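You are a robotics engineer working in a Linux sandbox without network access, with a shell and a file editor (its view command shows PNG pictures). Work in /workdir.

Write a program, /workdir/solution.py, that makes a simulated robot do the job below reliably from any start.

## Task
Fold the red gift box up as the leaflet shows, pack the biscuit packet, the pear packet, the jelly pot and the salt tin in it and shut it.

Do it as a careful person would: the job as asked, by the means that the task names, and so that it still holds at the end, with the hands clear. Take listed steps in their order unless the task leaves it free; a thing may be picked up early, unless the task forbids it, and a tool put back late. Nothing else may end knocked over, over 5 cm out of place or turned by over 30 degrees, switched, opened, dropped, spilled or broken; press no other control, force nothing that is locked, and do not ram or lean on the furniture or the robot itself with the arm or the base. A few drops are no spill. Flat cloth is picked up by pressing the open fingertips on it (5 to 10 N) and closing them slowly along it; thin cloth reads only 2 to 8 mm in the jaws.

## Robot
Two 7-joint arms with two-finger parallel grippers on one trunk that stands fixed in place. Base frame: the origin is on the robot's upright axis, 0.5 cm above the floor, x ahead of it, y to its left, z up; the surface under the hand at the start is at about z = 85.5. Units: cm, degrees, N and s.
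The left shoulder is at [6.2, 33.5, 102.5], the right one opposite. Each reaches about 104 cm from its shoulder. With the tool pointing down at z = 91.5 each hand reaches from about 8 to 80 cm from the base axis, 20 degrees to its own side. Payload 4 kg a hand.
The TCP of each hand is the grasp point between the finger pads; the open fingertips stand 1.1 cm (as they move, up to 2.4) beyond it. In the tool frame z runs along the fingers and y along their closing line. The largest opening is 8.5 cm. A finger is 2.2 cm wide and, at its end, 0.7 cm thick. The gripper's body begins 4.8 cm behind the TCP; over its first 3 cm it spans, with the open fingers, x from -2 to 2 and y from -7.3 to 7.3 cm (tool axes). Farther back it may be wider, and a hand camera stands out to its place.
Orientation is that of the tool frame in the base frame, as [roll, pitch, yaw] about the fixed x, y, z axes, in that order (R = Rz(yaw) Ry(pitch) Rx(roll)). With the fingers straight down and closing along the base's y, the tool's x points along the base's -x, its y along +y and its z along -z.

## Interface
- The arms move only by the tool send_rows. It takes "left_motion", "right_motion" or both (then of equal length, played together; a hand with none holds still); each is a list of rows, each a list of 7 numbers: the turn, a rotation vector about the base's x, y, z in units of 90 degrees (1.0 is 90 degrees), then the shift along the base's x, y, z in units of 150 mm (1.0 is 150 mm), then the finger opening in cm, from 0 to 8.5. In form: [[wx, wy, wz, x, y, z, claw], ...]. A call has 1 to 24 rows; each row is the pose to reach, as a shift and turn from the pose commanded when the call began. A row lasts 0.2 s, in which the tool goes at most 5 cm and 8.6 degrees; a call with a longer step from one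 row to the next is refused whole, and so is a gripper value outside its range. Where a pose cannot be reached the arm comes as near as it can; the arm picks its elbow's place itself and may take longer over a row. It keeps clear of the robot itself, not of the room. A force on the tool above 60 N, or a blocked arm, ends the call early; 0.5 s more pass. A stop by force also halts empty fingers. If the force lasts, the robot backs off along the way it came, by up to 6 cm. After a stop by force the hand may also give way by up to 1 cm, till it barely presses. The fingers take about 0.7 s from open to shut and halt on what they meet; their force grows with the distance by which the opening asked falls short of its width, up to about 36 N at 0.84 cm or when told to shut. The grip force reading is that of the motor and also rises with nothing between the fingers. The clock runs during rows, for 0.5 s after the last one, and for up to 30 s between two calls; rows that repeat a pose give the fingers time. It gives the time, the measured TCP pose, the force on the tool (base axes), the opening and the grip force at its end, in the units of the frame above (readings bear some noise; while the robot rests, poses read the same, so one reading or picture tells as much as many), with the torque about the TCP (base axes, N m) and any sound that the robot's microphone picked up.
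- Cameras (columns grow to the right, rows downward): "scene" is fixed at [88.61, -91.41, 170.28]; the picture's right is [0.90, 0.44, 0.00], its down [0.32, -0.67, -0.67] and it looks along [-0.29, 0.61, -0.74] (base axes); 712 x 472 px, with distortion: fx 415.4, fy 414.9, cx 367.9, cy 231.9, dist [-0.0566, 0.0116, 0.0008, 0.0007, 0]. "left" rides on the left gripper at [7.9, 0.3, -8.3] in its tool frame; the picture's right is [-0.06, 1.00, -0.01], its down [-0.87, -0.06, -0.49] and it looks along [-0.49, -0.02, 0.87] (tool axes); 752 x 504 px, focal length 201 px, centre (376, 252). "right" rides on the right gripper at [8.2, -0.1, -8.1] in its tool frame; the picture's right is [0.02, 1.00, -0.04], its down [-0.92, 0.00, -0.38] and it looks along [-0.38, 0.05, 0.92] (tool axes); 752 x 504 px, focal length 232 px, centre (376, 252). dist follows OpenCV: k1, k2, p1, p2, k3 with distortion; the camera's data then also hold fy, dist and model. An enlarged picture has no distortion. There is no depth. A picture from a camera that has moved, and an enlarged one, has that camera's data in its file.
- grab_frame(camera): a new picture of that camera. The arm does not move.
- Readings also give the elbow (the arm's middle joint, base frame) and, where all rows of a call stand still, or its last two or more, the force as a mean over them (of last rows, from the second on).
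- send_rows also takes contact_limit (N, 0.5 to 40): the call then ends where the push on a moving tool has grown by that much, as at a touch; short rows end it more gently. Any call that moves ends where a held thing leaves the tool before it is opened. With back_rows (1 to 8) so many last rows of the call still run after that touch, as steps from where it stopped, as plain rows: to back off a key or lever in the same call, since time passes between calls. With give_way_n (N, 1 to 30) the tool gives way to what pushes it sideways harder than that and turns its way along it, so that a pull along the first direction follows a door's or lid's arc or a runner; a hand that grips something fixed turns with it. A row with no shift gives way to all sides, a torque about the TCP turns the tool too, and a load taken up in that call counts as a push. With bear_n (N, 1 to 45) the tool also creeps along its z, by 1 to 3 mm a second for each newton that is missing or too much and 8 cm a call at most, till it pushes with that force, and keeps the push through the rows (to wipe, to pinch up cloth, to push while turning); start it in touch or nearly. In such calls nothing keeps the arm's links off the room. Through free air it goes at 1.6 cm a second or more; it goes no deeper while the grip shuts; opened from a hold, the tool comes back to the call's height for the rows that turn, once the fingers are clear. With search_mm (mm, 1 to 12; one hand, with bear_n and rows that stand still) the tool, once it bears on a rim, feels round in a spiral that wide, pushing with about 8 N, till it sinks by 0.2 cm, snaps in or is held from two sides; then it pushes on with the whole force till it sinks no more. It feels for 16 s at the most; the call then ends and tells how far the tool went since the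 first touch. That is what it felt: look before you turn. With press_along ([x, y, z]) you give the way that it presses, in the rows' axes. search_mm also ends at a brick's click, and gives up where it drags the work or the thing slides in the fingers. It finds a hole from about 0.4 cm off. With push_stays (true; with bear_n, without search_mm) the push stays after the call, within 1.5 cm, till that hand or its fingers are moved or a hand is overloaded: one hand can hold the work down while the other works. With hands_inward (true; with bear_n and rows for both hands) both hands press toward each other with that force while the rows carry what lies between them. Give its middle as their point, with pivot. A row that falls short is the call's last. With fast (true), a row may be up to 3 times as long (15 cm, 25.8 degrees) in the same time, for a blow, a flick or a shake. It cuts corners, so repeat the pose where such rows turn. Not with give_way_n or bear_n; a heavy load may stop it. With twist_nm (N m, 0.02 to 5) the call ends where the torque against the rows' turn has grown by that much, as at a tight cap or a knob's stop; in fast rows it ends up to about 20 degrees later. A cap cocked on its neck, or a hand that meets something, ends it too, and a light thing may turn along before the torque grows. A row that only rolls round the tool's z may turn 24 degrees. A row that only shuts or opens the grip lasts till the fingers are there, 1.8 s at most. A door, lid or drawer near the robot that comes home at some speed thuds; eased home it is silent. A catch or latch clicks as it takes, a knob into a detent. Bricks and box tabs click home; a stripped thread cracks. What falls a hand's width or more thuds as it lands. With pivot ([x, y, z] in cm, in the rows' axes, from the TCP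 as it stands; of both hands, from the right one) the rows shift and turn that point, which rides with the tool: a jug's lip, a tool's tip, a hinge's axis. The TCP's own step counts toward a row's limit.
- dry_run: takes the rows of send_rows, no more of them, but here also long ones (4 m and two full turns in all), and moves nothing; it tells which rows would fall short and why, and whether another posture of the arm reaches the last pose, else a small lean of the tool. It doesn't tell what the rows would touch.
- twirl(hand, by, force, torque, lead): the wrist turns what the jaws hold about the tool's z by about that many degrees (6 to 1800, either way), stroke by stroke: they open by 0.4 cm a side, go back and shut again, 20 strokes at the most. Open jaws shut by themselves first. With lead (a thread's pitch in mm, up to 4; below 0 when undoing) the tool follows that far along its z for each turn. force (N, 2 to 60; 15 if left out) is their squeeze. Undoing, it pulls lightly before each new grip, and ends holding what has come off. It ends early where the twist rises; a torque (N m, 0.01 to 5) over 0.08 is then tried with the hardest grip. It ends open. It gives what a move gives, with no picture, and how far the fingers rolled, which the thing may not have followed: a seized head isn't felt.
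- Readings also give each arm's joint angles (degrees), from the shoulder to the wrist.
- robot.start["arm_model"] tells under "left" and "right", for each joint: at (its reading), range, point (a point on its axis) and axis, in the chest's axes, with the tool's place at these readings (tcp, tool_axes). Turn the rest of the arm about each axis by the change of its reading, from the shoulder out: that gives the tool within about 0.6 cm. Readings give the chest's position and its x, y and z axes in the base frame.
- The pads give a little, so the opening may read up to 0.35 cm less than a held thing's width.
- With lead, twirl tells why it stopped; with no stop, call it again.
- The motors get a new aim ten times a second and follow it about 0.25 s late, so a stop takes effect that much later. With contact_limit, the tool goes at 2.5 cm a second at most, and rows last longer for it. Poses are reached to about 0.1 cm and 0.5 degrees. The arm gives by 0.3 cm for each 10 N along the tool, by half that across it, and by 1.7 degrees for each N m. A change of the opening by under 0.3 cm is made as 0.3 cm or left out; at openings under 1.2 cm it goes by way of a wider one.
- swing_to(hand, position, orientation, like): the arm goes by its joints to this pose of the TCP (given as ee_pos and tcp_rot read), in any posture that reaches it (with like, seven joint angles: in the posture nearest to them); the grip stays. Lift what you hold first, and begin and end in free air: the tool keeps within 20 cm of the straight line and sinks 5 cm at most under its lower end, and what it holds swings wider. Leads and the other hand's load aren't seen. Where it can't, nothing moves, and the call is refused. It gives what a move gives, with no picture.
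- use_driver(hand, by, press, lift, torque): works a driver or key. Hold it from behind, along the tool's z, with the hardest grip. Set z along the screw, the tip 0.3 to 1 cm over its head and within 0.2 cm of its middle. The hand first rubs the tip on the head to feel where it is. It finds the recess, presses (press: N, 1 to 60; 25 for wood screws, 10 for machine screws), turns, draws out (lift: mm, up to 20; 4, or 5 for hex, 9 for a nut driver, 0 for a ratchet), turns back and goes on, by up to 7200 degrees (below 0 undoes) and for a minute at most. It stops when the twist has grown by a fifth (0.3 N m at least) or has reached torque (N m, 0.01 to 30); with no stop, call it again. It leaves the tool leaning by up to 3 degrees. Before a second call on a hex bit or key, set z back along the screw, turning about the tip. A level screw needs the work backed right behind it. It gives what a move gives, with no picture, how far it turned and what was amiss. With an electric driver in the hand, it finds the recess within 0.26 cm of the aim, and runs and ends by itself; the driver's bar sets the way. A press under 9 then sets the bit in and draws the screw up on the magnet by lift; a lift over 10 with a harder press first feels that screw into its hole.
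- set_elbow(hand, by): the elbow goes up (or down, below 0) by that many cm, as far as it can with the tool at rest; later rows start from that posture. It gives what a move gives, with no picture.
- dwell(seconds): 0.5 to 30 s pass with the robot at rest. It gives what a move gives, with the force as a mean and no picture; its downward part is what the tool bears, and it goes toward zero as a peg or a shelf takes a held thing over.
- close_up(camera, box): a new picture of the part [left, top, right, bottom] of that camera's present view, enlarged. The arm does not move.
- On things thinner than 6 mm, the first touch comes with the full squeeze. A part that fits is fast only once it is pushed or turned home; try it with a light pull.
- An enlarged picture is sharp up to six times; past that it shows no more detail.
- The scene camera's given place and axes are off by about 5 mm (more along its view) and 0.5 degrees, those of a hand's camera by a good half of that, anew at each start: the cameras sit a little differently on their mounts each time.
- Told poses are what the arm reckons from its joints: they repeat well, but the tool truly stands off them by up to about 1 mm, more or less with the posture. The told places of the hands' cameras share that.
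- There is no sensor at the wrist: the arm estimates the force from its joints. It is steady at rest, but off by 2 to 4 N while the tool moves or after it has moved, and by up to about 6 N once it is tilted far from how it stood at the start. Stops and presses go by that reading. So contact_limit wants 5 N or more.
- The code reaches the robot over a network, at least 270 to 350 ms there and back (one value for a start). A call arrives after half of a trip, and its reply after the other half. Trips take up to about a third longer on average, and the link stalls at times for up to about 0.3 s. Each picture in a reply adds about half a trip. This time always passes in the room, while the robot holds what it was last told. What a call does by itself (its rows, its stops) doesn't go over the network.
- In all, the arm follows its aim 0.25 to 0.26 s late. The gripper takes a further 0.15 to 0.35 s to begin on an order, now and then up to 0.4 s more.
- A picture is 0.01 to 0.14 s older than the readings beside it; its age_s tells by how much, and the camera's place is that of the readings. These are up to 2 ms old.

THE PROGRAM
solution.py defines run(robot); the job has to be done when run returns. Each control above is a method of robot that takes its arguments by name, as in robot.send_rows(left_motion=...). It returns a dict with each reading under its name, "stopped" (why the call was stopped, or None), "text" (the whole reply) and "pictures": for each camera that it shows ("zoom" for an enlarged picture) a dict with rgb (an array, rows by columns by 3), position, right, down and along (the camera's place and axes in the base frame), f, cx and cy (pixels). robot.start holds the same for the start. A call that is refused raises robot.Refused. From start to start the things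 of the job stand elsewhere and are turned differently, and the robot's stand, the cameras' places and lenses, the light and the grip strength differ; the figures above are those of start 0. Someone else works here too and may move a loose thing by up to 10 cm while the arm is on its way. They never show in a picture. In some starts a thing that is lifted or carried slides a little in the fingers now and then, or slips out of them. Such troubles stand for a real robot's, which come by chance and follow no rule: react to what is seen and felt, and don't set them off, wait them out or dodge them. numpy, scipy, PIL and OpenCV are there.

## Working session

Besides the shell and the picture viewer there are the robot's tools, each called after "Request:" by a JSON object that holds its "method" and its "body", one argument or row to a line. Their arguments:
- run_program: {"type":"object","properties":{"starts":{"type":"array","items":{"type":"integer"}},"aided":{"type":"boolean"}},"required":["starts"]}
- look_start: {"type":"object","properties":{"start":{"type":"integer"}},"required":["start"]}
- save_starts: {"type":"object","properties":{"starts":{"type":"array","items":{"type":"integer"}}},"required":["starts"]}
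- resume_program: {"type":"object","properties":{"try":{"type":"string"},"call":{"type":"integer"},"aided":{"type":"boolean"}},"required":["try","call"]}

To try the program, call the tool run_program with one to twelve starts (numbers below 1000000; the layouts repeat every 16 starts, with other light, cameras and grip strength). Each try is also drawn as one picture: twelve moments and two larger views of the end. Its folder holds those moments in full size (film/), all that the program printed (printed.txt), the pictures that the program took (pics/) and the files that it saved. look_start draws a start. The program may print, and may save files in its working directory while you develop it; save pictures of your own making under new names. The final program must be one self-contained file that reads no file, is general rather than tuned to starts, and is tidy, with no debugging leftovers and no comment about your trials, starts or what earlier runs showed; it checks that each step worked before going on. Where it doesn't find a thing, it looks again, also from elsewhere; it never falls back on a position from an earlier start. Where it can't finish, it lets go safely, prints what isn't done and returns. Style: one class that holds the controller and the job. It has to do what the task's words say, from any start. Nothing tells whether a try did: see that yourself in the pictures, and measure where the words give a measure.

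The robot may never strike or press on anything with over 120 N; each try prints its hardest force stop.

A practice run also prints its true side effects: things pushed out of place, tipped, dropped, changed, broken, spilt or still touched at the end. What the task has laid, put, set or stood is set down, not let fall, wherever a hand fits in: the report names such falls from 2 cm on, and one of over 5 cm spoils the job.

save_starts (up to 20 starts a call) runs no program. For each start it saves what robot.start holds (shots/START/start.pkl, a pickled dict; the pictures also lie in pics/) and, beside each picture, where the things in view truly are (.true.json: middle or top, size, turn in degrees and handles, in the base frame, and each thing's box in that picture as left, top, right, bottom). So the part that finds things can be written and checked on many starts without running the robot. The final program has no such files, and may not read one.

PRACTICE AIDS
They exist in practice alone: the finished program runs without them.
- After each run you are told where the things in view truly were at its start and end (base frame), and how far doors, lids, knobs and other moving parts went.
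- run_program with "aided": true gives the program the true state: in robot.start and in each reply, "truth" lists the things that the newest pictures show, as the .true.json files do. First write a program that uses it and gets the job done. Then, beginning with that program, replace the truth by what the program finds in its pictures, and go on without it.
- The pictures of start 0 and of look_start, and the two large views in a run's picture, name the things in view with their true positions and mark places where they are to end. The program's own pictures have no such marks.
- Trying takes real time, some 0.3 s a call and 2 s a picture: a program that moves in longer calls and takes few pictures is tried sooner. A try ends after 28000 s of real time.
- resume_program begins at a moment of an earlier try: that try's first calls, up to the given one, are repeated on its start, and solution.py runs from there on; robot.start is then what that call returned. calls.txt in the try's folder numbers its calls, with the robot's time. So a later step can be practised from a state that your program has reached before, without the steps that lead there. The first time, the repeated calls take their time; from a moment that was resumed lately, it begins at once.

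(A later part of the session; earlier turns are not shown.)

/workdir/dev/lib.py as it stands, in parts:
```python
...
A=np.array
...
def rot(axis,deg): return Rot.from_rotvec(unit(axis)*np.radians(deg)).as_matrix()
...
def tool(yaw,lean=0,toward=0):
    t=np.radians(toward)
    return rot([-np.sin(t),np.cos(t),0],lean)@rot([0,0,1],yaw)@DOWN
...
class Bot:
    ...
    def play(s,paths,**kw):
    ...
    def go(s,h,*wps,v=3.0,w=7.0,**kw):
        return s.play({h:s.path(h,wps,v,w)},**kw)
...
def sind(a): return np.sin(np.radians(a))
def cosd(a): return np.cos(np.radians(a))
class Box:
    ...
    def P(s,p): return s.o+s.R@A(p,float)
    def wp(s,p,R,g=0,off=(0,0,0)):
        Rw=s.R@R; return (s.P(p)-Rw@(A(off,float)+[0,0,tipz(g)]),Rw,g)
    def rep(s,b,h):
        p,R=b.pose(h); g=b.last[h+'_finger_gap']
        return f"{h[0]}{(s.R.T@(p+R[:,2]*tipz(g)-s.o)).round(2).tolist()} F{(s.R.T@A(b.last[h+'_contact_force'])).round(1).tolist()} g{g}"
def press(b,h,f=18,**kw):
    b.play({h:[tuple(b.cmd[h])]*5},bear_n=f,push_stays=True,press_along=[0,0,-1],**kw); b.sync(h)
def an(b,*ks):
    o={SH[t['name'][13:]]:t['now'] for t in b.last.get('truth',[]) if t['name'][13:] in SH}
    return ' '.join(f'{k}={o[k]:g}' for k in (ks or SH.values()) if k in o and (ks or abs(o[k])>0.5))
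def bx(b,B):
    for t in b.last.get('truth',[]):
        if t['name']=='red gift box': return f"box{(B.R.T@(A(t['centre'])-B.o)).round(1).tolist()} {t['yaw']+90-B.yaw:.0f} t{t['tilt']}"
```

Request:
{"method": "run_program", "body": {
  "starts": [0],
  "aided": true
}}

```text
start 0: the program ran to its end; ended at 60 s after 22 calls; force stops 0; side effects: gift box is still touched; picture: runs/019_start0/film.png
truly, at the start (base frame, cm): red gift box middle [51.0, -11.0, 85.6], turned -90.0 degrees; biscuit packet middle [57.9, 25.7, 88.0], turned 13.0 degrees; red gift box inside top [51.4, -11.0, 85.7], turned -90.0 degrees; pear packet middle [58.0, 16.9, 87.9], turned 37.0 degrees; jelly pot middle [49.5, 16.2, 88.5], turned 45.0 degrees; salt tin middle [47.8, 25.2, 88.0], turned 12.0 degrees; red gift box front wall middle [42.0, -11.0, 85.6], turned to 0.0 degrees (shut 90.0, open 0.0); red gift box left front ear middle [42.2, 1.6, 85.6], turned to -0.0 degrees (shut 90.0, open 0.0); red gift box right front ear middle [42.1, -23.5, 85.6], turned to -0.0 degrees (shut 90.0, open 0.0); red gift box left outer wall middle [51.1, 2.0, 85.6], turned to 0.0 degrees (shut 90.0, open 0.0); red gift box right outer wall middle [50.9, -24.0, 85.6], turned to 0.0 degrees (shut 90.0, open 0.0); red gift box left wall top middle [51.1, 5.1, 85.6], turned to 0.0 degrees (shut 90.0, open 0.0); red gift box right wall top middle [50.9, -27.1, 85.6], turned to 0.0 degrees (shut 90.0, open 0.0); red gift box left inner wall middle [51.1, 8.2, 85.6], turned to 0.0 degrees (shut 90.0, open 0.0); red gift box back wall middle [60.0, -11.1, 85.6], turned to -0.0 degrees (shut 90.0, open 0.0); red gift box right inner wall middle [50.9, -30.2, 85.6],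 turned to 0.0 degrees (shut 90.0, open 0.0)
truly, at the end (base frame, cm): red gift box middle [51.5, -11.1, 85.6], turned -90.0 degrees; biscuit packet middle [57.9, 25.7, 88.0], turned 13.0 degrees; red gift box inside top [51.9, -11.1, 85.7], turned -90.0 degrees; pear packet middle [58.0, 16.9, 87.9], turned 37.0 degrees; jelly pot middle [49.5, 16.2, 88.5], turned 45.0 degrees; salt tin middle [47.8, 25.2, 88.0], turned 12.0 degrees; red gift box left outer wall middle [51.5, 1.9, 85.6], turned to 0.0 degrees (shut 90.0, open 0.0); red gift box left back ear middle [60.3, 1.5, 85.6], turned to 0.1 degrees (shut 90.0, open 0.0); red gift box right back ear middle [60.4, -21.9, 88.1], turned to 68.9 degrees (shut 90.0, open 0.0); red gift box back wall middle [60.5, -11.1, 85.6], turned to 0.0 degrees (shut 90.0, open 0.0); red gift box left wall top middle [51.4, 5.0, 85.6], turned to 0.0 degrees (shut 90.0, open 0.0); red gift box right outer wall middle [51.6, -24.1, 85.6], turned to 0.1 degrees (shut 90.0, open 0.0); red gift box left inner wall middle [51.4, 8.1, 85.6], turned to -0.0 degrees (shut 90.0, open 0.0); red gift box right wall top middle [51.6, -27.2, 85.6], turned to 0.0 degrees (shut 90.0, open 0.0); red gift box right inner wall middle [51.6, -30.3, 85.6], turned to 0.0 degrees (shut 90.0, open 0.0); red gift box left front ear middle [42.6, 1.4, 85.6], turned to 0.0 degrees (shut 90.0, open 0.0)
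truly, parts that move: red gift box front wall turns from 90 (shut) to 0 (open) degrees: 0 at the start, 0 to 0.3 on the way, 0.3 at the end; red gift box left front ear turns from 90 (shut) to 0 (open) degrees: -0 at the start, -0 to -0 on the way, 0 at the end; red gift box right front ear turns from 90 (shut) to 0 (open) degrees: -0 at the start, -0 to -0 on the way, 0 at the end; red gift box left outer wall turns from 90 (shut) to 0 (open) degrees: 0 at the start, 0 to 0 on the way, 0 at the end; red gift box right outer wall turns from 90 (shut) to 0 (open) degrees: 0 at the start, 0 to 0.1 on the way, 0.1 at the end; red gift box left wall top turns from 90 (shut) to 0 (open) degrees: 0 at the start, 0 to 0 on the way, 0 at the end; red gift box right wall top turns from 90 (shut) to 0 (open) degrees: 0 at the start, 0 to 0 on the way, 0 at the end; red gift box left inner wall turns from 90 (shut) to 0 (open) degrees: 0 at the start, 0 to 0 on the way, -0 at the end
down r[-13.75, 5.5, 0.13] F[1.1, 0.6, 0.6] g0.0  box[0.0, 0.1, 0.1] 0 t0
pre r[-12.48, 5.59, 0.09] F[-7.8, 1.5, 2.2] g0.0  box[0.5, -0.0, 0.1] 0 t0
lift r[-11.18, 5.54, 3.59] F[-0.3, -0.4, 0.1] g0.0  box[0.5, -0.0, 0.1] 0 t0
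shift r[-8.92, -0.97, 3.38] F[-0.3, -0.2, -0.5] g0.0  box[0.5, -0.0, 0.1] 0 t0
over r[-3.92, -1.01, 3.31] F[-0.4, -0.1, -0.4] g0.0  box[0.5, -0.0, 0.1] 0 t0
back r[-10.59, -0.97, 3.3] F[1.1, -0.2, 1.2] g0.0  box[0.5, -0.0, 0.1] 0 t0
ear r[-2.53, -7.97, 2.48] F[0.6, -0.8, 0.8] g0.0  box[0.5, -0.0, 0.1] 0 t0
ear back r[-3.51, -13.07, 2.49] F[1.0, 1.1, 0.1] g0.0  box[0.5, -0.0, 0.1] 0 t0
down r[8.16, -17.28, 0.01] F[-0.2, -1.1, 2.3] g0.0  box[0.5, -0.0, 0.1] 0 t0
pre r[8.25, -16.66, 0.01] F[-2.0, -7.9, 5.2] g0.0  box[0.5, -0.0, 0.1] 0 t0
lift r[8.26, -15.6, 3.37] F[-0.8, -5.5, 3.4] g0.0 RBE=36 box[0.5, -0.0, 0.1] 0 t0
over r[8.17, -7.74, 3.01] F[1.6, -1.3, 0.8] g0.0 RBE=136.1 box[0.5, -0.0, 0.1] 0 t0
back r[8.15, -13.08, 7.93] F[0.6, 0.4, 1.2] g0.0 RBE=68.9 box[0.5, -0.0, 0.1] 0 t0
```

```bash
cd /workdir && cat >> dev/lib.py <<'EOF'
def turn(wp,pt,axis,deg):
    Q=rot(axis,deg); return (pt+Q@(wp[0]-pt),Q@wp[1],wp[2])
def arc(wp,pt,axis,deg,step=4):
    n=max(1,int(np.ceil(abs(deg)/step))); return [turn(wp,pt,axis,deg*i/n) for i in range(1,n+1)]
def grip(b,h,g,n=2):
    p,R,_=b.cmd[h]; b.play({h:[(p,R,g)]*n})
EOF
cat > dev/e3.py <<'EOF'
def run(robot):
    b=Bot(robot); B=Box(51.5,-11.1,0,85.5); h='right'
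    def st(t=''): print(t,B.rep(b,h),b.last[h+'_wrist_torque'],an(b),bx(b,B))
    p,R,g=b.cmd['left']; b.go('left',(p+[0,0,3],R,g),(p+[0,8,12],R,g),v=2)
    H=B.P([6.1,0,0.1]); V=B.R[:,1]; U=B.R[:,0]
    phi=0
    for l0,l1 in ((-15,50),(-23,37)):
        a,hh=(2.2,2.2) if phi==0 else (2.0,2.0)
        tip=A([6.1+hh*cosd(phi)-a*sind(phi),-9.85,hh*sind(phi)+a*cosd(phi)]); R=tool(0,l0,180)
        b.go(h,B.wp(tip-R[:,2]*6,R,7),w=8); b.go(h,B.wp(tip-R[:,2]*0.6,R,7),v=1.5); st('astride')
        b.go(h,B.wp(tip,R,0),B.wp(tip,R,0)); st('pinch')
        b.go(h,*arc(b.cmd[h],H,-V,l1-l0)); st('stroke')
        top=phi+l1-l0
        if top<88:
            phi=0.63*(top-15)
            b.go(h,*arc(b.cmd[h],H,-V,phi-top)); st('ease')
            grip(b,h,5); st('open')
            p,R,g=b.cmd[h]; b.go(h,(p-R[:,2]*3,R,g)); st('out')
    robot.grab_frame(camera='scene')
    hold=tuple(b.cmd[h]); E=B.P([0,-10.05,0])
    b.go(h,*arc(hold,E,U,14,2)); st('tilt')
    robot.grab_frame(camera='scene')
    b.last=robot.dwell(seconds=10); st('wait')
    b.go(h,*arc(b.cmd[h],E,U,-14,2)); st('untilt')
EOF
cat dev/lib.py dev/e3.py > solution.py; tail -3 runs/019_start0/calls.txt | cut -c1-200
```

```text
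20 57.0 s send_rows
21 59.0 s send_rows
22 59.4 s grab_frame
```

Request:
{"method": "resume_program", "body": {
  "try": "019_start0",
  "call": 22,
  "aided": true
}}

```text
start 0: the program ran to its end; ended at 107 s after 17 calls; force stops 0; side effects: gift box right back ear is still touched; picture: runs/020_start0/film.png
truly, at the start (base frame, cm): red gift box middle [51.0, -11.0, 85.6], turned -90.0 degrees; biscuit packet middle [57.9, 25.7, 88.0], turned 13.0 degrees; red gift box inside top [51.4, -11.0, 85.7], turned -90.0 degrees; pear packet middle [58.0, 16.9, 87.9], turned 37.0 degrees; jelly pot middle [49.5, 16.2, 88.5], turned 45.0 degrees; salt tin middle [47.8, 25.2, 88.0], turned 12.0 degrees; red gift box front wall middle [42.0, -11.0, 85.6], turned to 0.0 degrees (shut 90.0, open 0.0); red gift box left front ear middle [42.2, 1.6, 85.6], turned to -0.0 degrees (shut 90.0, open 0.0); red gift box right front ear middle [42.1, -23.5, 85.6], turned to -0.0 degrees (shut 90.0, open 0.0); red gift box left outer wall middle [51.1, 2.0, 85.6], turned to 0.0 degrees (shut 90.0, open 0.0); red gift box right outer wall middle [50.9, -24.0, 85.6], turned to 0.0 degrees (shut 90.0, open 0.0); red gift box left wall top middle [51.1, 5.1, 85.6], turned to 0.0 degrees (shut 90.0, open 0.0); red gift box right wall top middle [50.9, -27.1, 85.6], turned to 0.0 degrees (shut 90.0, open 0.0); red gift box left inner wall middle [51.1, 8.2, 85.6], turned to 0.0 degrees (shut 90.0, open 0.0); red gift box back wall middle [60.0, -11.1, 85.6], turned to -0.0 degrees (shut 90.0, open 0.0); red gift box right inner wall middle [50.9, -30.2, 85.6], turned to 0.0 degrees (shut 90.0, open 0.0)
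truly, at the end (base frame, cm): red gift box middle [52.0, -10.9, 85.6], turned -93.0 degrees; biscuit packet middle [57.9, 25.7, 88.0], turned 13.0 degrees; red gift box inside top [52.4, -10.9, 85.7], turned -93.0 degrees; pear packet middle [58.0, 16.9, 87.9], turned 37.0 degrees; jelly pot middle [49.5, 16.2, 88.5], turned 45.0 degrees; salt tin middle [47.8, 25.2, 88.0], turned 12.0 degrees; red gift box right back ear middle [55.3, -21.0, 88.7], turned to 87.6 degrees (shut 90.0, open 0.0); red gift box right outer wall middle [51.4, -23.9, 85.6], turned to 0.7 degrees (shut 90.0, open 0.0); red gift box left lid wing middle [60.1, 0.2, 97.5], turned to 0.0 degrees (shut 90.0, open 0.0); red gift box right wall top middle [51.3, -27.0, 85.7], turned to 0.0 degrees (shut 90.0, open 0.0); red gift box right lid wing middle [59.1, -22.7, 97.5], turned to 0.0 degrees (shut 90.0, open 0.0); red gift box right inner wall middle [51.1, -30.1, 85.7], turned to 0.0 degrees (shut 90.0, open 0.0); red gift box back wall middle [58.4, -11.2, 88.5], turned to 82.7 degrees (shut 90.0, open 0.0); red gift box left back ear middle [59.0, 1.3, 88.3], turned to 0.1 degrees (shut 90.0, open 0.0); red gift box right front ear middle [42.6, -23.1, 85.7], turned to 1.3 degrees (shut 90.0, open 0.0); red gift box left wall top middle [52.7, 5.2, 85.6], turned to 0.0 degrees (shut 90.0, open 0.0)
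truly, parts that move: red gift box front wall turns from 90 (shut) to 0 (open) degrees: 0 at the start, 0 to 0.3 on the way, 0.3 at the end; red gift box left front ear turns from 90 (shut) to 0 (open) degrees: -0 at the start, -0 to -0 on the way, 0 at the end; red gift box right front ear turns from 90 (shut) to 0 (open) degrees: -0 at the start, -0 to 1.3 on the way, 1.3 at the end; red gift box left outer wall turns from 90 (shut) to 0 (open) degrees: 0 at the start, 0 to 0 on the way, 0 at the end; red gift box right outer wall turns from 90 (shut) to 0 (open) degrees: 0 at the start, 0 to 13.6 on the way, 0.7 at the end; red gift box left wall top turns from 90 (shut) to 0 (open) degrees: 0 at the start, 0 to 0 on the way, 0 at the end; red gift box right wall top turns from 90 (shut) to 0 (open) degrees: 0 at the start, 0 to 0 on the way, 0 at the end; red gift box left inner wall turns from 90 (shut) to 0 (open) degrees: 0 at the start, 0 to 0 on the way, -0 at the end
astride r[8.41, -9.85, 2.87] F[1.7, 1.5, 0.9] g6.98 [-0.26, 0.16, 0.05] RBE=68.9 box[-0.2, 0.1, 0.1] 0 t0
pinch r[8.29, -9.82, 2.25] F[0.2, 0.0, 1.5] g1.73 [-0.03, -0.04, -0.01] RBE=80.6 box[-0.2, 0.1, 0.1] 0 t0
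stroke r[5.08, -9.92, 3.16] F[-0.8, -0.7, 2.1] g0.22 [0.01, 0.29, -0.17] BW=65 RBE=89.3 box[0.0, 0.0, 0.1] 0 t0
ease r[6.85, -9.87, 3.23] F[-2.6, -0.1, 5.3] g0.22 [-0.02, 0.12, -0.15] BW=31.4 RBE=90.1 box[-0.1, 0.0, 0.1] 0 t0
open r[6.82, -9.8, 3.48] F[-1.2, -0.9, 0.1] g4.97 [0.05, -0.04, -0.11] BW=24.4 RBE=69.1 box[-0.1, 0.0, 0.1] 0 t0
out r[5.87, -9.85, 6.33] F[-0.9, 0.3, -1.1] g4.97 [0.0, -0.07, -0.12] BW=24.4 RBE=69.1 box[-0.1, 0.0, 0.1] 0 t0
astride r[7.01, -9.84, 3.46] F[0.8, 0.6, 0.8] g7.09 [-0.04, -0.14, 0.06] BW=24.4 RBE=69.1 box[-0.1, 0.0, 0.1] 0 t0
pinch r[6.75, -9.82, 2.86] F[2.3, 0.8, 0.3] g0.22 [0.02, 0.07, 0.06] BW=24.3 RBE=89.9 box[-0.1, 0.0, 0.3] 0 t1
stroke r[4.13, -9.88, 2.16] F[-1.9, -0.9, 1.9] g0.22 [-0.15, 0.24, -0.04] BW=82.9 RBE=89 box[0.2, 0.1, 0.1] -1 t0
tilt r[4.12, -10.31, 2.19] F[0.0, 0.8, 0.9] g0.22 [-0.12, 0.14, -0.09] RBE=88.5 RO=13.5 box[0.3, -0.1, 2.5] -1 t14
wait r[4.12, -10.32, 2.19] F[-0.2, 0.6, 1.3] g0.22 [-0.11, 0.13, -0.07] RBE=88.4 RO=13.6 box[0.3, -0.1, 2.5] -1 t14
untilt r[4.14, -9.93, 2.21] F[-0.9, -1.3, 3.1] g0.22 [-0.07, 0.1, -0.18] BW=82.6 RFE=1.3 RBE=87.5 RO=0.7 box[0.5, 0.2, 0.1] -3 t0
```

```bash
cd /workdir && ls runs/020_start0 runs/020_start0/*/ && python3 -c "
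from PIL import Image
im=Image.open('runs/020_start0/film.png'); print(im.size)"
```

```text
runs/020_start0:
calls.txt
film
film.png
pics
printed.txt
solution.py

runs/020_start0/film/:
00_0s.png
01_13s.png
02_19s.png
03_30s.png
04_44s.png
05_50s.png
06_59s.png
07_67s.png
08_81s.png
09_90s.png
10_93s.png
11_107s.png

runs/020_start0/pics/:
032_scene.json
032_scene.png
049_scene.json
049_scene.png
051_scene.json
051_scene.png
(1280, 1000)
```

View /workdir/runs/020_start0/film.png

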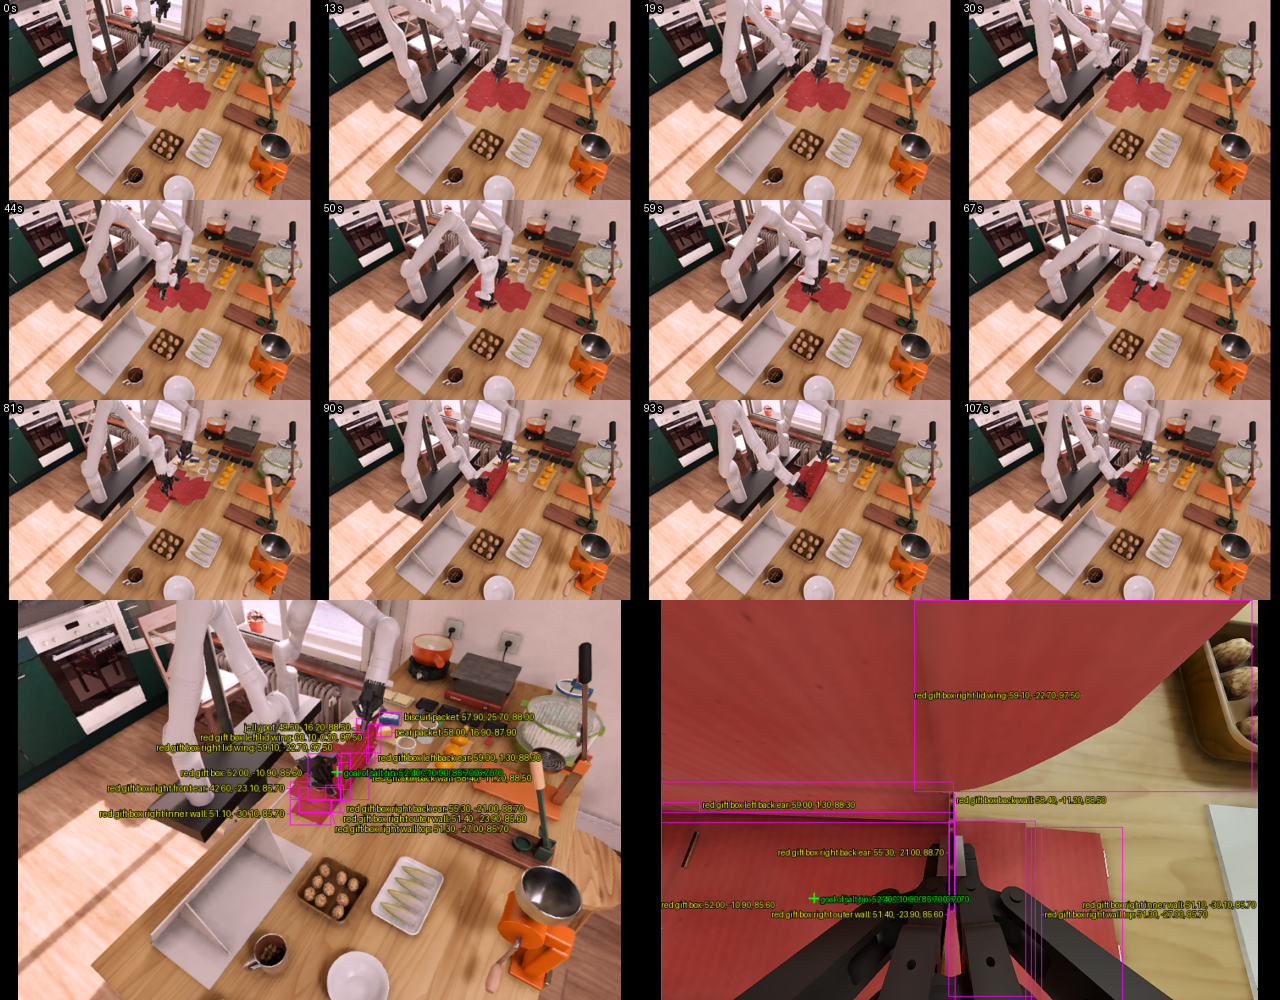

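```bash
cd /workdir && cat >> dev/lib.py <<'EOF'
def truebox(b,z=None):
    for t in b.last.get('truth',[]):
        if t['name']=='red gift box': return Box(t['centre'][0],t['centre'][1],t['yaw']+90,t['foot_top_z'][0] if z is None else z)
EOF
cat > dev/e4.py <<'EOF'
def run(robot):
    b=Bot(robot); B=Box(50.96,-11.06,-0.2,85.5); h='right'
    def st(t=''): print(t,B.rep(b,h),an(b,'FW'),bx(b,B))
    RL=tool(90,35,90); o=(1.1,0,0); v=5.5; r=5.83
    b.go(h,B.wp([-16,-8,20],tool(0),0,o),w=8)
    b.go('left',B.wp([4.5,6,12],RL),B.wp([4.5,6,1],RL)); press(b,'left',42)
    for lean,tw,down,pre,top in ((15,-90,0.3,1.2,14),(25,-90,0.3,1.2,14),(15,180,0.3,1.2,14),(25,-135,0.3,1.2,14),(15,-90,0.3,1.8,14),(15,-90,0.3,1.8,36)):
        R=tool(0,lean,tw)
        dz=max((R@A([x,y,0]))[2] for x in (0,2.2) for y in (-.7,.7))
        b.go(h,B.wp([-12.8,v,3],R,0,o)); b.go(h,B.wp([-12.4,v,dz-down],R,0,o),v=1); st(f'{lean} {tw} down')
        u0=truebox(b).o[0]-B.o[0]-6.1
        b.go(h,B.wp([u0-r+pre,v,dz-down],R,0,o),v=0.4); st('pre')
        b.go(h,*[B.wp([u0-r*cosd(a)+pre,v,dz-down+r*sind(a)],R,0,o) for a in range(2,top+1,2)],v=1); st('lift')
        b.go(h,B.wp([-13,v,2],R,0,o),v=1)
EOF
cat dev/lib.py dev/e4.py > solution.py
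```

```text
(no output)
```

Request:
{"method": "run_program", "body": {
  "starts": [0],
  "aided": true
}}

```text
start 0: the program ran to its end; ended at 80 s after 34 calls; force stops 0; side effects: gift box is still touched; picture: runs/021_start0/film.png
truly, at the start (base frame, cm): red gift box middle [51.0, -11.0, 85.6], turned -90.0 degrees; biscuit packet middle [57.9, 25.7, 88.0], turned 13.0 degrees; red gift box inside top [51.4, -11.0, 85.7], turned -90.0 degrees; pear packet middle [58.0, 16.9, 87.9], turned 37.0 degrees; jelly pot middle [49.5, 16.2, 88.5], turned 45.0 degrees; salt tin middle [47.8, 25.2, 88.0], turned 12.0 degrees; red gift box front wall middle [42.0, -11.0, 85.6], turned to 0.0 degrees (shut 90.0, open 0.0); red gift box left front ear middle [42.2, 1.6, 85.6], turned to -0.0 degrees (shut 90.0, open 0.0); red gift box right front ear middle [42.1, -23.5, 85.6], turned to -0.0 degrees (shut 90.0, open 0.0); red gift box left outer wall middle [51.1, 2.0, 85.6], turned to 0.0 degrees (shut 90.0, open 0.0); red gift box right outer wall middle [50.9, -24.0, 85.6], turned to 0.0 degrees (shut 90.0, open 0.0); red gift box left wall top middle [51.1, 5.1, 85.6], turned to 0.0 degrees (shut 90.0, open 0.0); red gift box right wall top middle [50.9, -27.1, 85.6], turned to 0.0 degrees (shut 90.0, open 0.0); red gift box left inner wall middle [51.1, 8.2, 85.6], turned to 0.0 degrees (shut 90.0, open 0.0); red gift box back wall middle [60.0, -11.1, 85.6], turned to -0.0 degrees (shut 90.0, open 0.0); red gift box right inner wall middle [50.9, -30.2, 85.6], turned to 0.0 degrees (shut 90.0, open 0.0)
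truly, at the end (base frame, cm): red gift box middle [52.7, -11.2, 85.6], turned -89.0 degrees; biscuit packet middle [57.9, 25.7, 88.0], turned 13.0 degrees; red gift box inside top [53.1, -11.2, 85.7], turned -89.0 degrees; pear packet middle [58.0, 16.9, 87.9], turned 37.0 degrees; jelly pot middle [49.5, 16.2, 88.5], turned 45.0 degrees; salt tin middle [47.8, 25.2, 88.0], turned 12.0 degrees; red gift box left back ear middle [61.3, 1.4, 85.6], turned to 0.1 degrees (shut 90.0, open 0.0); red gift box left outer wall middle [52.5, 1.7, 85.6], turned to 0.0 degrees (shut 90.0, open 0.0); red gift box back wall middle [61.7, -11.1, 85.6], turned to 0.0 degrees (shut 90.0, open 0.0); red gift box front wall middle [43.7, -11.4, 85.6], turned to 0.1 degrees (shut 90.0, open 0.0); red gift box left wall top middle [52.4, 4.9, 85.6], turned to -0.0 degrees (shut 90.0, open 0.0); red gift box left front ear middle [43.6, 1.2, 85.6], turned to 0.0 degrees (shut 90.0, open 0.0); red gift box left inner wall middle [52.4, 8.0, 85.6], turned to -0.0 degrees (shut 90.0, open 0.0); red gift box left lid wing middle [70.6, 0.5, 85.6], turned to 0.0 degrees (shut 90.0, open 0.0); red gift box lid middle [70.6, -11.0, 85.6], turned to -0.0 degrees (shut 90.0, open 0.0); juice glass middle [69.9, 6.8, 89.6], turned 114.0 degrees
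truly, parts that move: red gift box front wall turns from 90 (shut) to 0 (open) degrees: 0 at the start, 0 to 9.9 on the way, 0.1 at the end; red gift box left front ear turns from 90 (shut) to 0 (open) degrees: -0 at the start, -0 to -0 on the way, 0 at the end; red gift box right front ear turns from 90 (shut) to 0 (open) degrees: -0 at the start, -0 to -0 on the way, -0 at the end; red gift box left outer wall turns from 90 (shut) to 0 (open) degrees: 0 at the start, 0 to 0 on the way, 0 at the end; red gift box right outer wall turns from 90 (shut) to 0 (open) degrees: 0 at the start, 0 to 0 on the way, 0 at the end; red gift box left wall top turns from 90 (shut) to 0 (open) degrees: 0 at the start, 0 to 0 on the way, -0 at the end; red gift box right wall top turns from 90 (shut) to 0 (open) degrees: 0 at the start, 0 to 0 on the way, 0 at the end; red gift box left inner wall turns from 90 (shut) to 0 (open) degrees: 0 at the start, 0 to 0 on the way, -0 at the end
15 -90 down r[-13.63, 5.56, 0.09] F[-0.5, -0.8, 4.6] g0.0 FW=0 box[0.1, -0.0, 0.1] 0 t0
pre r[-12.49, 5.54, 0.06] F[-11.4, -1.2, 8.4] g0.0 FW=-0 box[0.4, -0.0, 0.1] 0 t0
lift r[-12.35, 5.52, 1.08] F[-10.3, -0.2, -0.1] g0.0 FW=9.9 box[0.5, -0.0, 0.1] 0 t0
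25 -90 down r[-13.59, 5.51, 0.2] F[-0.9, 0.5, 4.2] g0.0 FW=0.2 box[0.5, -0.0, 0.1] 0 t0
pre r[-12.44, 5.64, 0.18] F[-16.6, -2.5, 11.8] g0.0 FW=0.2 box[0.5, -0.1, 0.1] 0 t0
lift r[-11.18, 5.57, 1.42] F[0.3, 0.2, -0.7] g0.0 FW=0.1 box[0.7, -0.1, 0.1] 0 t0
15 180 down r[-13.47, 5.49, 0.23] F[-3.0, -1.5, 8.2] g0.0 FW=0.1 box[0.7, -0.1, 0.1] 0 t0
pre r[-11.11, 5.57, 0.29] F[-5.5, -0.6, 8.3] g0.0 FW=0.1 box[0.7, -0.1, 0.1] 0 t0
lift r[-10.8, 5.56, 1.34] F[-0.9, -0.1, -0.7] g0.0 FW=0.1 box[0.7, -0.1, 0.1] 0 t0
25 -135 down r[-13.41, 5.57, 0.39] F[-2.7, -0.3, 5.6] g0.0 FW=0.1 box[0.7, -0.1, 0.1] 0 t0
pre r[-11.13, 5.62, 0.46] F[-3.8, 0.9, 8.5] g0.0 FW=0.1 box[0.7, -0.1, 0.1] 0 t0
lift r[-10.81, 5.61, 1.66] F[-0.4, 0.7, -0.4] g0.0 FW=0.1 box[0.7, -0.1, 0.1] 0 t0
15 -90 down r[-13.44, 5.52, 0.11] F[0.7, 1.4, 5.0] g0.0 FW=0.1 box[0.7, -0.1, 0.1] 0 t0
pre r[-11.85, 5.61, 0.12] F[-20.5, -0.9, 14.2] g0.0 FW=0.1 box[1.1, -0.1, 0.1] 0 t0
lift r[-11.71, 5.57, 0.92] F[-17.6, -0.6, 0.3] g0.0 FW=8 box[1.2, -0.2, 0.1] 0 t0
15 -90 down r[-13.52, 5.56, 0.1] F[-2.4, 1.1, 6.3] g0.0 FW=0 box[1.2, -0.2, 0.1] 1 t0
pre r[-11.79, 5.59, 0.12] F[-27.4, -4.7, 16.4] g0.0 FW=0 box[1.2, -0.2, 0.1] 0 t0
lift r[-8.84, 5.52, 3.24] F[-0.1, -0.0, -1.2] g0.0 FW=0.1 box[1.7, -0.1, 0.1] 1 t0
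```

```bash
cd /workdir && cat > dev/e4.py <<'EOF'
def run(robot):
    b=Bot(robot); B=Box(50.96,-11.06,-0.2,85.5); h='right'
    def st(t=''): return f"{t} {B.rep(b,h)} {an(b,'FW')}"
    RL=tool(90,35,90); o=(1.1,0,0); v=5.5; r=5.83
    b.go(h,B.wp([-16,-8,20],tool(0),0,o),w=8)
    b.go('left',B.wp([4.5,6,12],RL),B.wp([4.5,6,1],RL)); press(b,'left',42)
    for lean,down,pre,top,step in [(l,0.2,p,16,s) for l in (0,5,10) for p in (0.7,1.0,1.3) for s in (2,8)]+[(5,0.2,1.0,40,8)]:
        R=tool(0,lean,0)
        u0=truebox(b).o[0]-B.o[0]-6.1
        b.go(h,B.wp([u0-r-0.6,v,1.5],R,0,o),B.wp([u0-r-0.4,v,0.3],R,0,o),B.wp([u0-r-0.4,v,-down],R,0,o),B.wp([u0-r-0.3,v,-down],R,0,o),B.wp([u0-r+0.3,v,-down],R,0,o),B.wp([u0-r+pre,v,-down],R,0,o))
        s=st(f'{lean} {pre} {step}')
        b.go(h,*[B.wp([u0-r*cosd(a)+pre,v,-down+r*sind(a)+0.2],R,0,o) for a in range(0,top+1,step)],v=1); print(s,st('->'))
        b.go(h,B.wp([u0-r-0.6,v,1.5],R,0,o),v=1)
EOF
cat dev/lib.py dev/e4.py > solution.py
```

```text
(no output)
```

Request:
{"method": "run_program", "body": {
  "starts": [0],
  "aided": true
}}

```text
start 0: the program ran to its end; ended at 125 s after 61 calls; force stops 0; side effects: gift box is still touched; picture: runs/022_start0/film.png
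truly, at the start (base frame, cm): red gift box middle [51.0, -11.0, 85.6], turned -90.0 degrees; biscuit packet middle [57.9, 25.7, 88.0], turned 13.0 degrees; red gift box inside top [51.4, -11.0, 85.7], turned -90.0 degrees; pear packet middle [58.0, 16.9, 87.9], turned 37.0 degrees; jelly pot middle [49.5, 16.2, 88.5], turned 45.0 degrees; salt tin middle [47.8, 25.2, 88.0], turned 12.0 degrees; red gift box front wall middle [42.0, -11.0, 85.6], turned to 0.0 degrees (shut 90.0, open 0.0); red gift box left front ear middle [42.2, 1.6, 85.6], turned to -0.0 degrees (shut 90.0, open 0.0); red gift box right front ear middle [42.1, -23.5, 85.6], turned to -0.0 degrees (shut 90.0, open 0.0); red gift box left outer wall middle [51.1, 2.0, 85.6], turned to 0.0 degrees (shut 90.0, open 0.0); red gift box right outer wall middle [50.9, -24.0, 85.6], turned to 0.0 degrees (shut 90.0, open 0.0); red gift box left wall top middle [51.1, 5.1, 85.6], turned to 0.0 degrees (shut 90.0, open 0.0); red gift box right wall top middle [50.9, -27.1, 85.6], turned to 0.0 degrees (shut 90.0, open 0.0); red gift box left inner wall middle [51.1, 8.2, 85.6], turned to 0.0 degrees (shut 90.0, open 0.0); red gift box back wall middle [60.0, -11.1, 85.6], turned to -0.0 degrees (shut 90.0, open 0.0); red gift box right inner wall middle [50.9, -30.2, 85.6], turned to 0.0 degrees (shut 90.0, open 0.0)
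truly, at the end (base frame, cm): red gift box middle [52.5, -11.3, 85.6], turned -89.0 degrees; biscuit packet middle [57.9, 25.7, 88.0], turned 13.0 degrees; red gift box inside top [52.9, -11.3, 85.7], turned -89.0 degrees; pear packet middle [58.0, 16.9, 87.9], turned 37.0 degrees; jelly pot middle [49.5, 16.2, 88.5], turned 45.0 degrees; salt tin middle [47.8, 25.2, 88.0], turned 12.0 degrees; red gift box left back ear middle [61.1, 1.3, 85.6], turned to 0.1 degrees (shut 90.0, open 0.0); red gift box left outer wall middle [52.3, 1.7, 85.6], turned to 0.0 degrees (shut 90.0, open 0.0); red gift box front wall middle [43.8, -11.5, 86.8], turned to 24.1 degrees (shut 90.0, open 0.0); red gift box left front ear middle [43.7, 1.1, 86.7], turned to 0.0 degrees (shut 90.0, open 0.0); red gift box back wall middle [61.5, -11.2, 85.6], turned to 0.0 degrees (shut 90.0, open 0.0); red gift box left wall top middle [52.2, 4.8, 85.6], turned to -0.0 degrees (shut 90.0, open 0.0); red gift box left inner wall middle [52.2, 7.9, 85.6], turned to -0.0 degrees (shut 90.0, open 0.0); red gift box left lid wing middle [70.4, 0.4, 85.6], turned to 0.0 degrees (shut 90.0, open 0.0); red gift box lid middle [70.4, -11.0, 85.6], turned to -0.0 degrees (shut 90.0, open 0.0); juice glass middle [69.9, 6.8, 89.6], turned 114.0 degrees
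truly, parts that move: red gift box front wall turns from 90 (shut) to 0 (open) degrees: 0 at the start, 0 to 53.9 on the way, 24.1 at the end; red gift box left front ear turns from 90 (shut) to 0 (open) degrees: -0 at the start, -0 to -0 on the way, 0 at the end; red gift box right front ear turns from 90 (shut) to 0 (open) degrees: -0 at the start, -0 to -0 on the way, -0 at the end; red gift box left outer wall turns from 90 (shut) to 0 (open) degrees: 0 at the start, 0 to 0 on the way, 0 at the end; red gift box right outer wall turns from 90 (shut) to 0 (open) degrees: 0 at the start, 0 to 0 on the way, 0 at the end; red gift box left wall top turns from 90 (shut) to 0 (open) degrees: 0 at the start, 0 to 0 on the way, -0 at the end; red gift box right wall top turns from 90 (shut) to 0 (open) degrees: 0 at the start, 0 to 0 on the way, 0 at the end; red gift box left inner wall turns from 90 (shut) to 0 (open) degrees: 0 at the start, 0 to 0 on the way, -0 at the end
0 0.7 2 r[-12.84, 5.55, 0.02] F[-9.7, -1.0, 7.2] g0.0 FW=0 -> r[-12.08, 5.49, 1.62] F[0.7, 0.2, 0.5] g0.0 FW=-0
0 0.7 8 r[-12.68, 5.6, -0.01] F[-12.4, 0.2, 8.5] g0.0 FW=0 -> r[-12.42, 5.5, 1.45] F[-8.0, -0.3, 1.3] g0.0 FW=14.1
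0 1.0 2 r[-12.56, 5.56, -0.0] F[-16.3, -1.1, 12.1] g0.0 FW=0 -> r[-12.18, 5.47, 1.3] F[-12.3, -0.9, 0.1] g0.0 FW=12.9
0 1.0 8 r[-12.35, 5.57, -0.0] F[-15.6, -1.5, 11.9] g0.0 FW=-0 -> r[-12.05, 5.5, 1.33] F[-11.8, -0.5, 1.5] g0.0 FW=12.8
0 1.3 2 r[-12.16, 5.61, 0.03] F[-22.8, -1.6, 11.9] g0.0 FW=-0 -> r[-11.67, 5.5, 1.37] F[-15.4, -0.6, 0.5] g0.0 FW=13.6
0 1.3 8 r[-11.83, 5.61, 0.03] F[-21.7, -1.0, 11.5] g0.0 FW=-0 -> r[-11.53, 5.5, 1.34] F[-19.1, -1.2, 3.0] g0.0 FW=13.1
5 0.7 2 r[-11.69, 5.55, 0.1] F[-12.8, -1.7, 9.9] g0.0 FW=0 -> r[-11.54, 5.56, 1.46] F[-13.1, -0.1, -0.2] g0.0 FW=13.4
5 0.7 8 r[-11.69, 5.57, 0.1] F[-12.0, -2.0, 11.0] g0.0 FW=0 -> r[-11.51, 5.57, 1.51] F[-10.9, 0.1, 0.3] g0.0 FW=14
5 1.0 2 r[-11.66, 5.56, 0.13] F[-19.4, -3.0, 11.0] g0.0 FW=0 -> r[-11.51, 5.58, 1.41] F[-15.5, 0.1, 1.8] g0.0 FW=13.2
5 1.0 8 r[-11.65, 5.58, 0.12] F[-17.0, -3.2, 11.6] g0.0 FW=0 -> r[-11.49, 5.59, 1.45] F[-16.4, -1.7, 2.0] g0.0 FW=13.3
5 1.3 2 r[-11.65, 5.6, 0.11] F[-22.5, -3.4, 11.7] g0.0 FW=0 -> r[-11.46, 5.59, 1.49] F[-20.7, -1.3, 1.9] g0.0 FW=13.4
5 1.3 8 r[-11.62, 5.57, 0.13] F[-21.8, -2.2, 12.3] g0.0 FW=0 -> r[-11.44, 5.56, 1.45] F[-20.6, -1.9, 2.4] g0.0 FW=13.2
10 0.7 2 r[-11.62, 5.58, 0.22] F[-12.2, -2.9, 10.3] g0.0 FW=-0 -> r[-11.44, 5.59, 1.6] F[-11.3, 0.1, 0.6] g0.0 FW=13.9
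10 0.7 8 r[-11.62, 5.58, 0.21] F[-12.8, -2.1, 10.2] g0.0 FW=-0 -> r[-11.46, 5.58, 1.55] F[-11.9, -0.7, 1.3] g0.0 FW=13.5
10 1.0 2 r[-11.62, 5.59, 0.22] F[-16.4, -2.2, 12.8] g0.0 FW=0 -> r[-11.46, 5.61, 1.54] F[-16.3, -3.1, 2.2] g0.0 FW=13.3
10 1.0 8 r[-11.58, 5.65, 0.23] F[-16.9, -1.5, 11.4] g0.0 FW=-0 -> r[-11.44, 5.66, 1.65] F[-15.4, 0.2, 1.9] g0.0 FW=14.4
10 1.3 2 r[-11.57, 5.56, 0.23] F[-20.3, -2.1, 13.6] g0.0 FW=0 -> r[-11.41, 5.54, 1.6] F[-19.6, -1.7, 2.5] g0.0 FW=13.7
10 1.3 8 r[-11.57, 5.55, 0.23] F[-22.6, -2.3, 12.5] g0.0 FW=-0 -> r[-11.42, 5.57, 1.58] F[-21.7, -1.2, 3.9] g0.0 FW=13.5
5 1.0 8 r[-11.57, 5.6, 0.12] F[-18.2, -1.7, 10.3] g0.0 FW=0 -> r[-9.35, 5.62, 3.94] F[-6.1, 0.4, 5.2] g0.0 FW=53.9
```

```bash
cd /workdir && cat > dev/ph.py <<'EOF'
class Job:
    def __init__(s,robot,z=85.5):
        s.r=robot; s.b=Bot(robot); s.z=z; s.B=truebox(s.b,z)
    def st(s,h,t=''):
        b=s.b; print(t,s.B.rep(b,h),an(b),bx(b,s.B))
    def refresh(s): s.B=truebox(s.b,s.z) or s.B
    def lift(s,h,H,az,r,pre):
        # H hinge point, az outward azimuth
        b,B=s.b,s.B; e=A([cosd(az),sind(az),0]); R=tool((az+360)%360-180,5,az+180); o=(1.1,0,0)
        W=lambda d,z:B.wp(A(H)+e*d+[0,0,z],R,0,o)
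        b.go(h,W(r+0.7,8),W(r+0.7,1.5),w=8)
        b.go(h,W(r+0.6,0.4),W(r+0.6,-0.2),W(r+0.5,-0.2),W(r-0.3,-0.2),W(r-pre,-0.2)); s.st(h,'pre')
        b.go(h,*[W(r*cosd(a)-pre*min(1,(64-a)/40),r*sind(a)) for a in range(0,41,8)]); s.st(h,'lift')
    def A1(s):
        b,B=s.b,s.B; h='right'; RL=tool(90,35,90); o=(1.1,0,0); R=tool(0)
        b.go(h,B.wp([-16,-8,20],R,0,o),w=8)
        b.go('left',B.wp([4.5,5.5,12],RL,0,o),B.wp([4.5,5.5,0.5],RL,0,o)); press(b,'left',40)
        s.lift(h,[-6.1,5.5,0],180,5.83,1.3)
        s.refresh(); B=s.B
        b.go(h,B.wp([-7,5.5,3.4],R,0,o),B.wp([-11.5,5.5,3.4],R,0,o),B.wp([-11.5,-1.8,2.2],R,0,o),B.wp([-8,-1.8,3.4],R,0,o),B.wp([-2.7,-1.8,3.4],R,0,o),v=1.2); s.st(h,'over')
        b.go(h,B.wp([-8.5,-1.8,3.4],R,0,o),v=2); s.st(h,'back')
        s.refresh(); B=s.B
        s.ear(h,-1,-1,78,lambda e:R)
        s.refresh(); B=s.B
        s.lift(h,[8.2,-9.85,0],-90,5.72,0.8)
        R=tool(90)
        b.go(h,B.wp([8.2,-9,3.4],R,0,o),B.wp([8.2,-6.8,3.3],R,0,o),B.wp([8.2,-5.9,2.3],R,0,o),v=1); s.st(h,'over')
        b.go(h,B.wp([8.2,-8,4.3],R,0,o),B.wp([8.2,-12,4.3],R,0,o),B.wp([8.2,-12,8],R,0,o),v=2); s.st(h,'back')
        p,R,g=b.cmd['left']; b.go('left',(p+[0,0,3],R,g),(p+[0,0,10],R,g),(p+[0,10,14],R,g),v=2)
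        s.refresh()
    def ear(s,h,su,sv,phi,Rf,top=135,a=4.3,z=2.6):
        b,B=s.b,s.B
        def W(e,dz=0):
            R=Rf(e); nrm=A([su*cosd(e),sv*sind(e),0]); n=1.1*abs(R[:,0]@nrm)+1.2*abs(R[:,1]@nrm)
            al=a*sind(e)-n*cosd(e); vv=9.85+a*cosd(e)+n*sind(e)
            return B.wp([su*(6.1+z*cosd(phi)-al),sv*vv,z+dz],R)
        b.go(h,W(-25,6),w=8); b.go(h,W(-25),*[W(e) for e in range(-15,top+1,10)]); s.st(h,'ear')
        b.go(h,*[W(e) for e in range(top-15,49,-15)],W(50,6)); s.st(h,'ear back')
    def A2(s):
        b,B=s.b,s.B; h='right'
        H=B.P([6.1,0,0.1]); V=B.R[:,1]; phi=0
        for l0,l1 in ((-15,55),(-23,40)):
            a,hh=2.0,2.1
            tip=A([6.1+hh*cosd(phi)-a*sind(phi),-9.85,hh*sind(phi)+a*cosd(phi)]); R=tool(0,l0,180)
            b.go(h,B.wp(tip-R[:,2]*6,R,6),w=8); b.go(h,B.wp(tip-R[:,2]*0.55,R,6),v=1.5)
            grip(b,h,0); s.st(h,'pinch')
            b.go(h,*arc(b.cmd[h],H,-V,l1-l0)); s.st(h,'stroke')
            top=phi+l1-l0
            if top<88:
                phi=0.55*(top-18)
                b.go(h,*arc(b.cmd[h],H,-V,phi-top)); grip(b,h,5); s.st(h,'open')
                p,R,g=b.cmd[h]; b.go(h,(p-R[:,2]*3,R,g))
        press(b,h,20); s.st(h,'pressed'); s.refresh()
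    def A3(s):
        h='left'
        s.ear(h,-1,1,78,lambda e:tool(60,20,130))
        s.refresh()
        s.b.go(h,s.B.wp([0,19,10],tool(0,45,115)),s.B.wp([8.5,18,9],tool(0,45,115)))
        s.ear(h,1,1,90,lambda e:tool(max(0,e)*0.7,45-max(0,e)*0.15,115+max(0,e)*0.25))
        s.refresh()
EOF
cat > dev/e5.py <<'EOF'
def run(robot):
    j=Job(robot); j.A1(); j.A2(); j.A3()
EOF
cat dev/lib.py dev/ph.py dev/e5.py > solution.py
```

```text
(no output)
```

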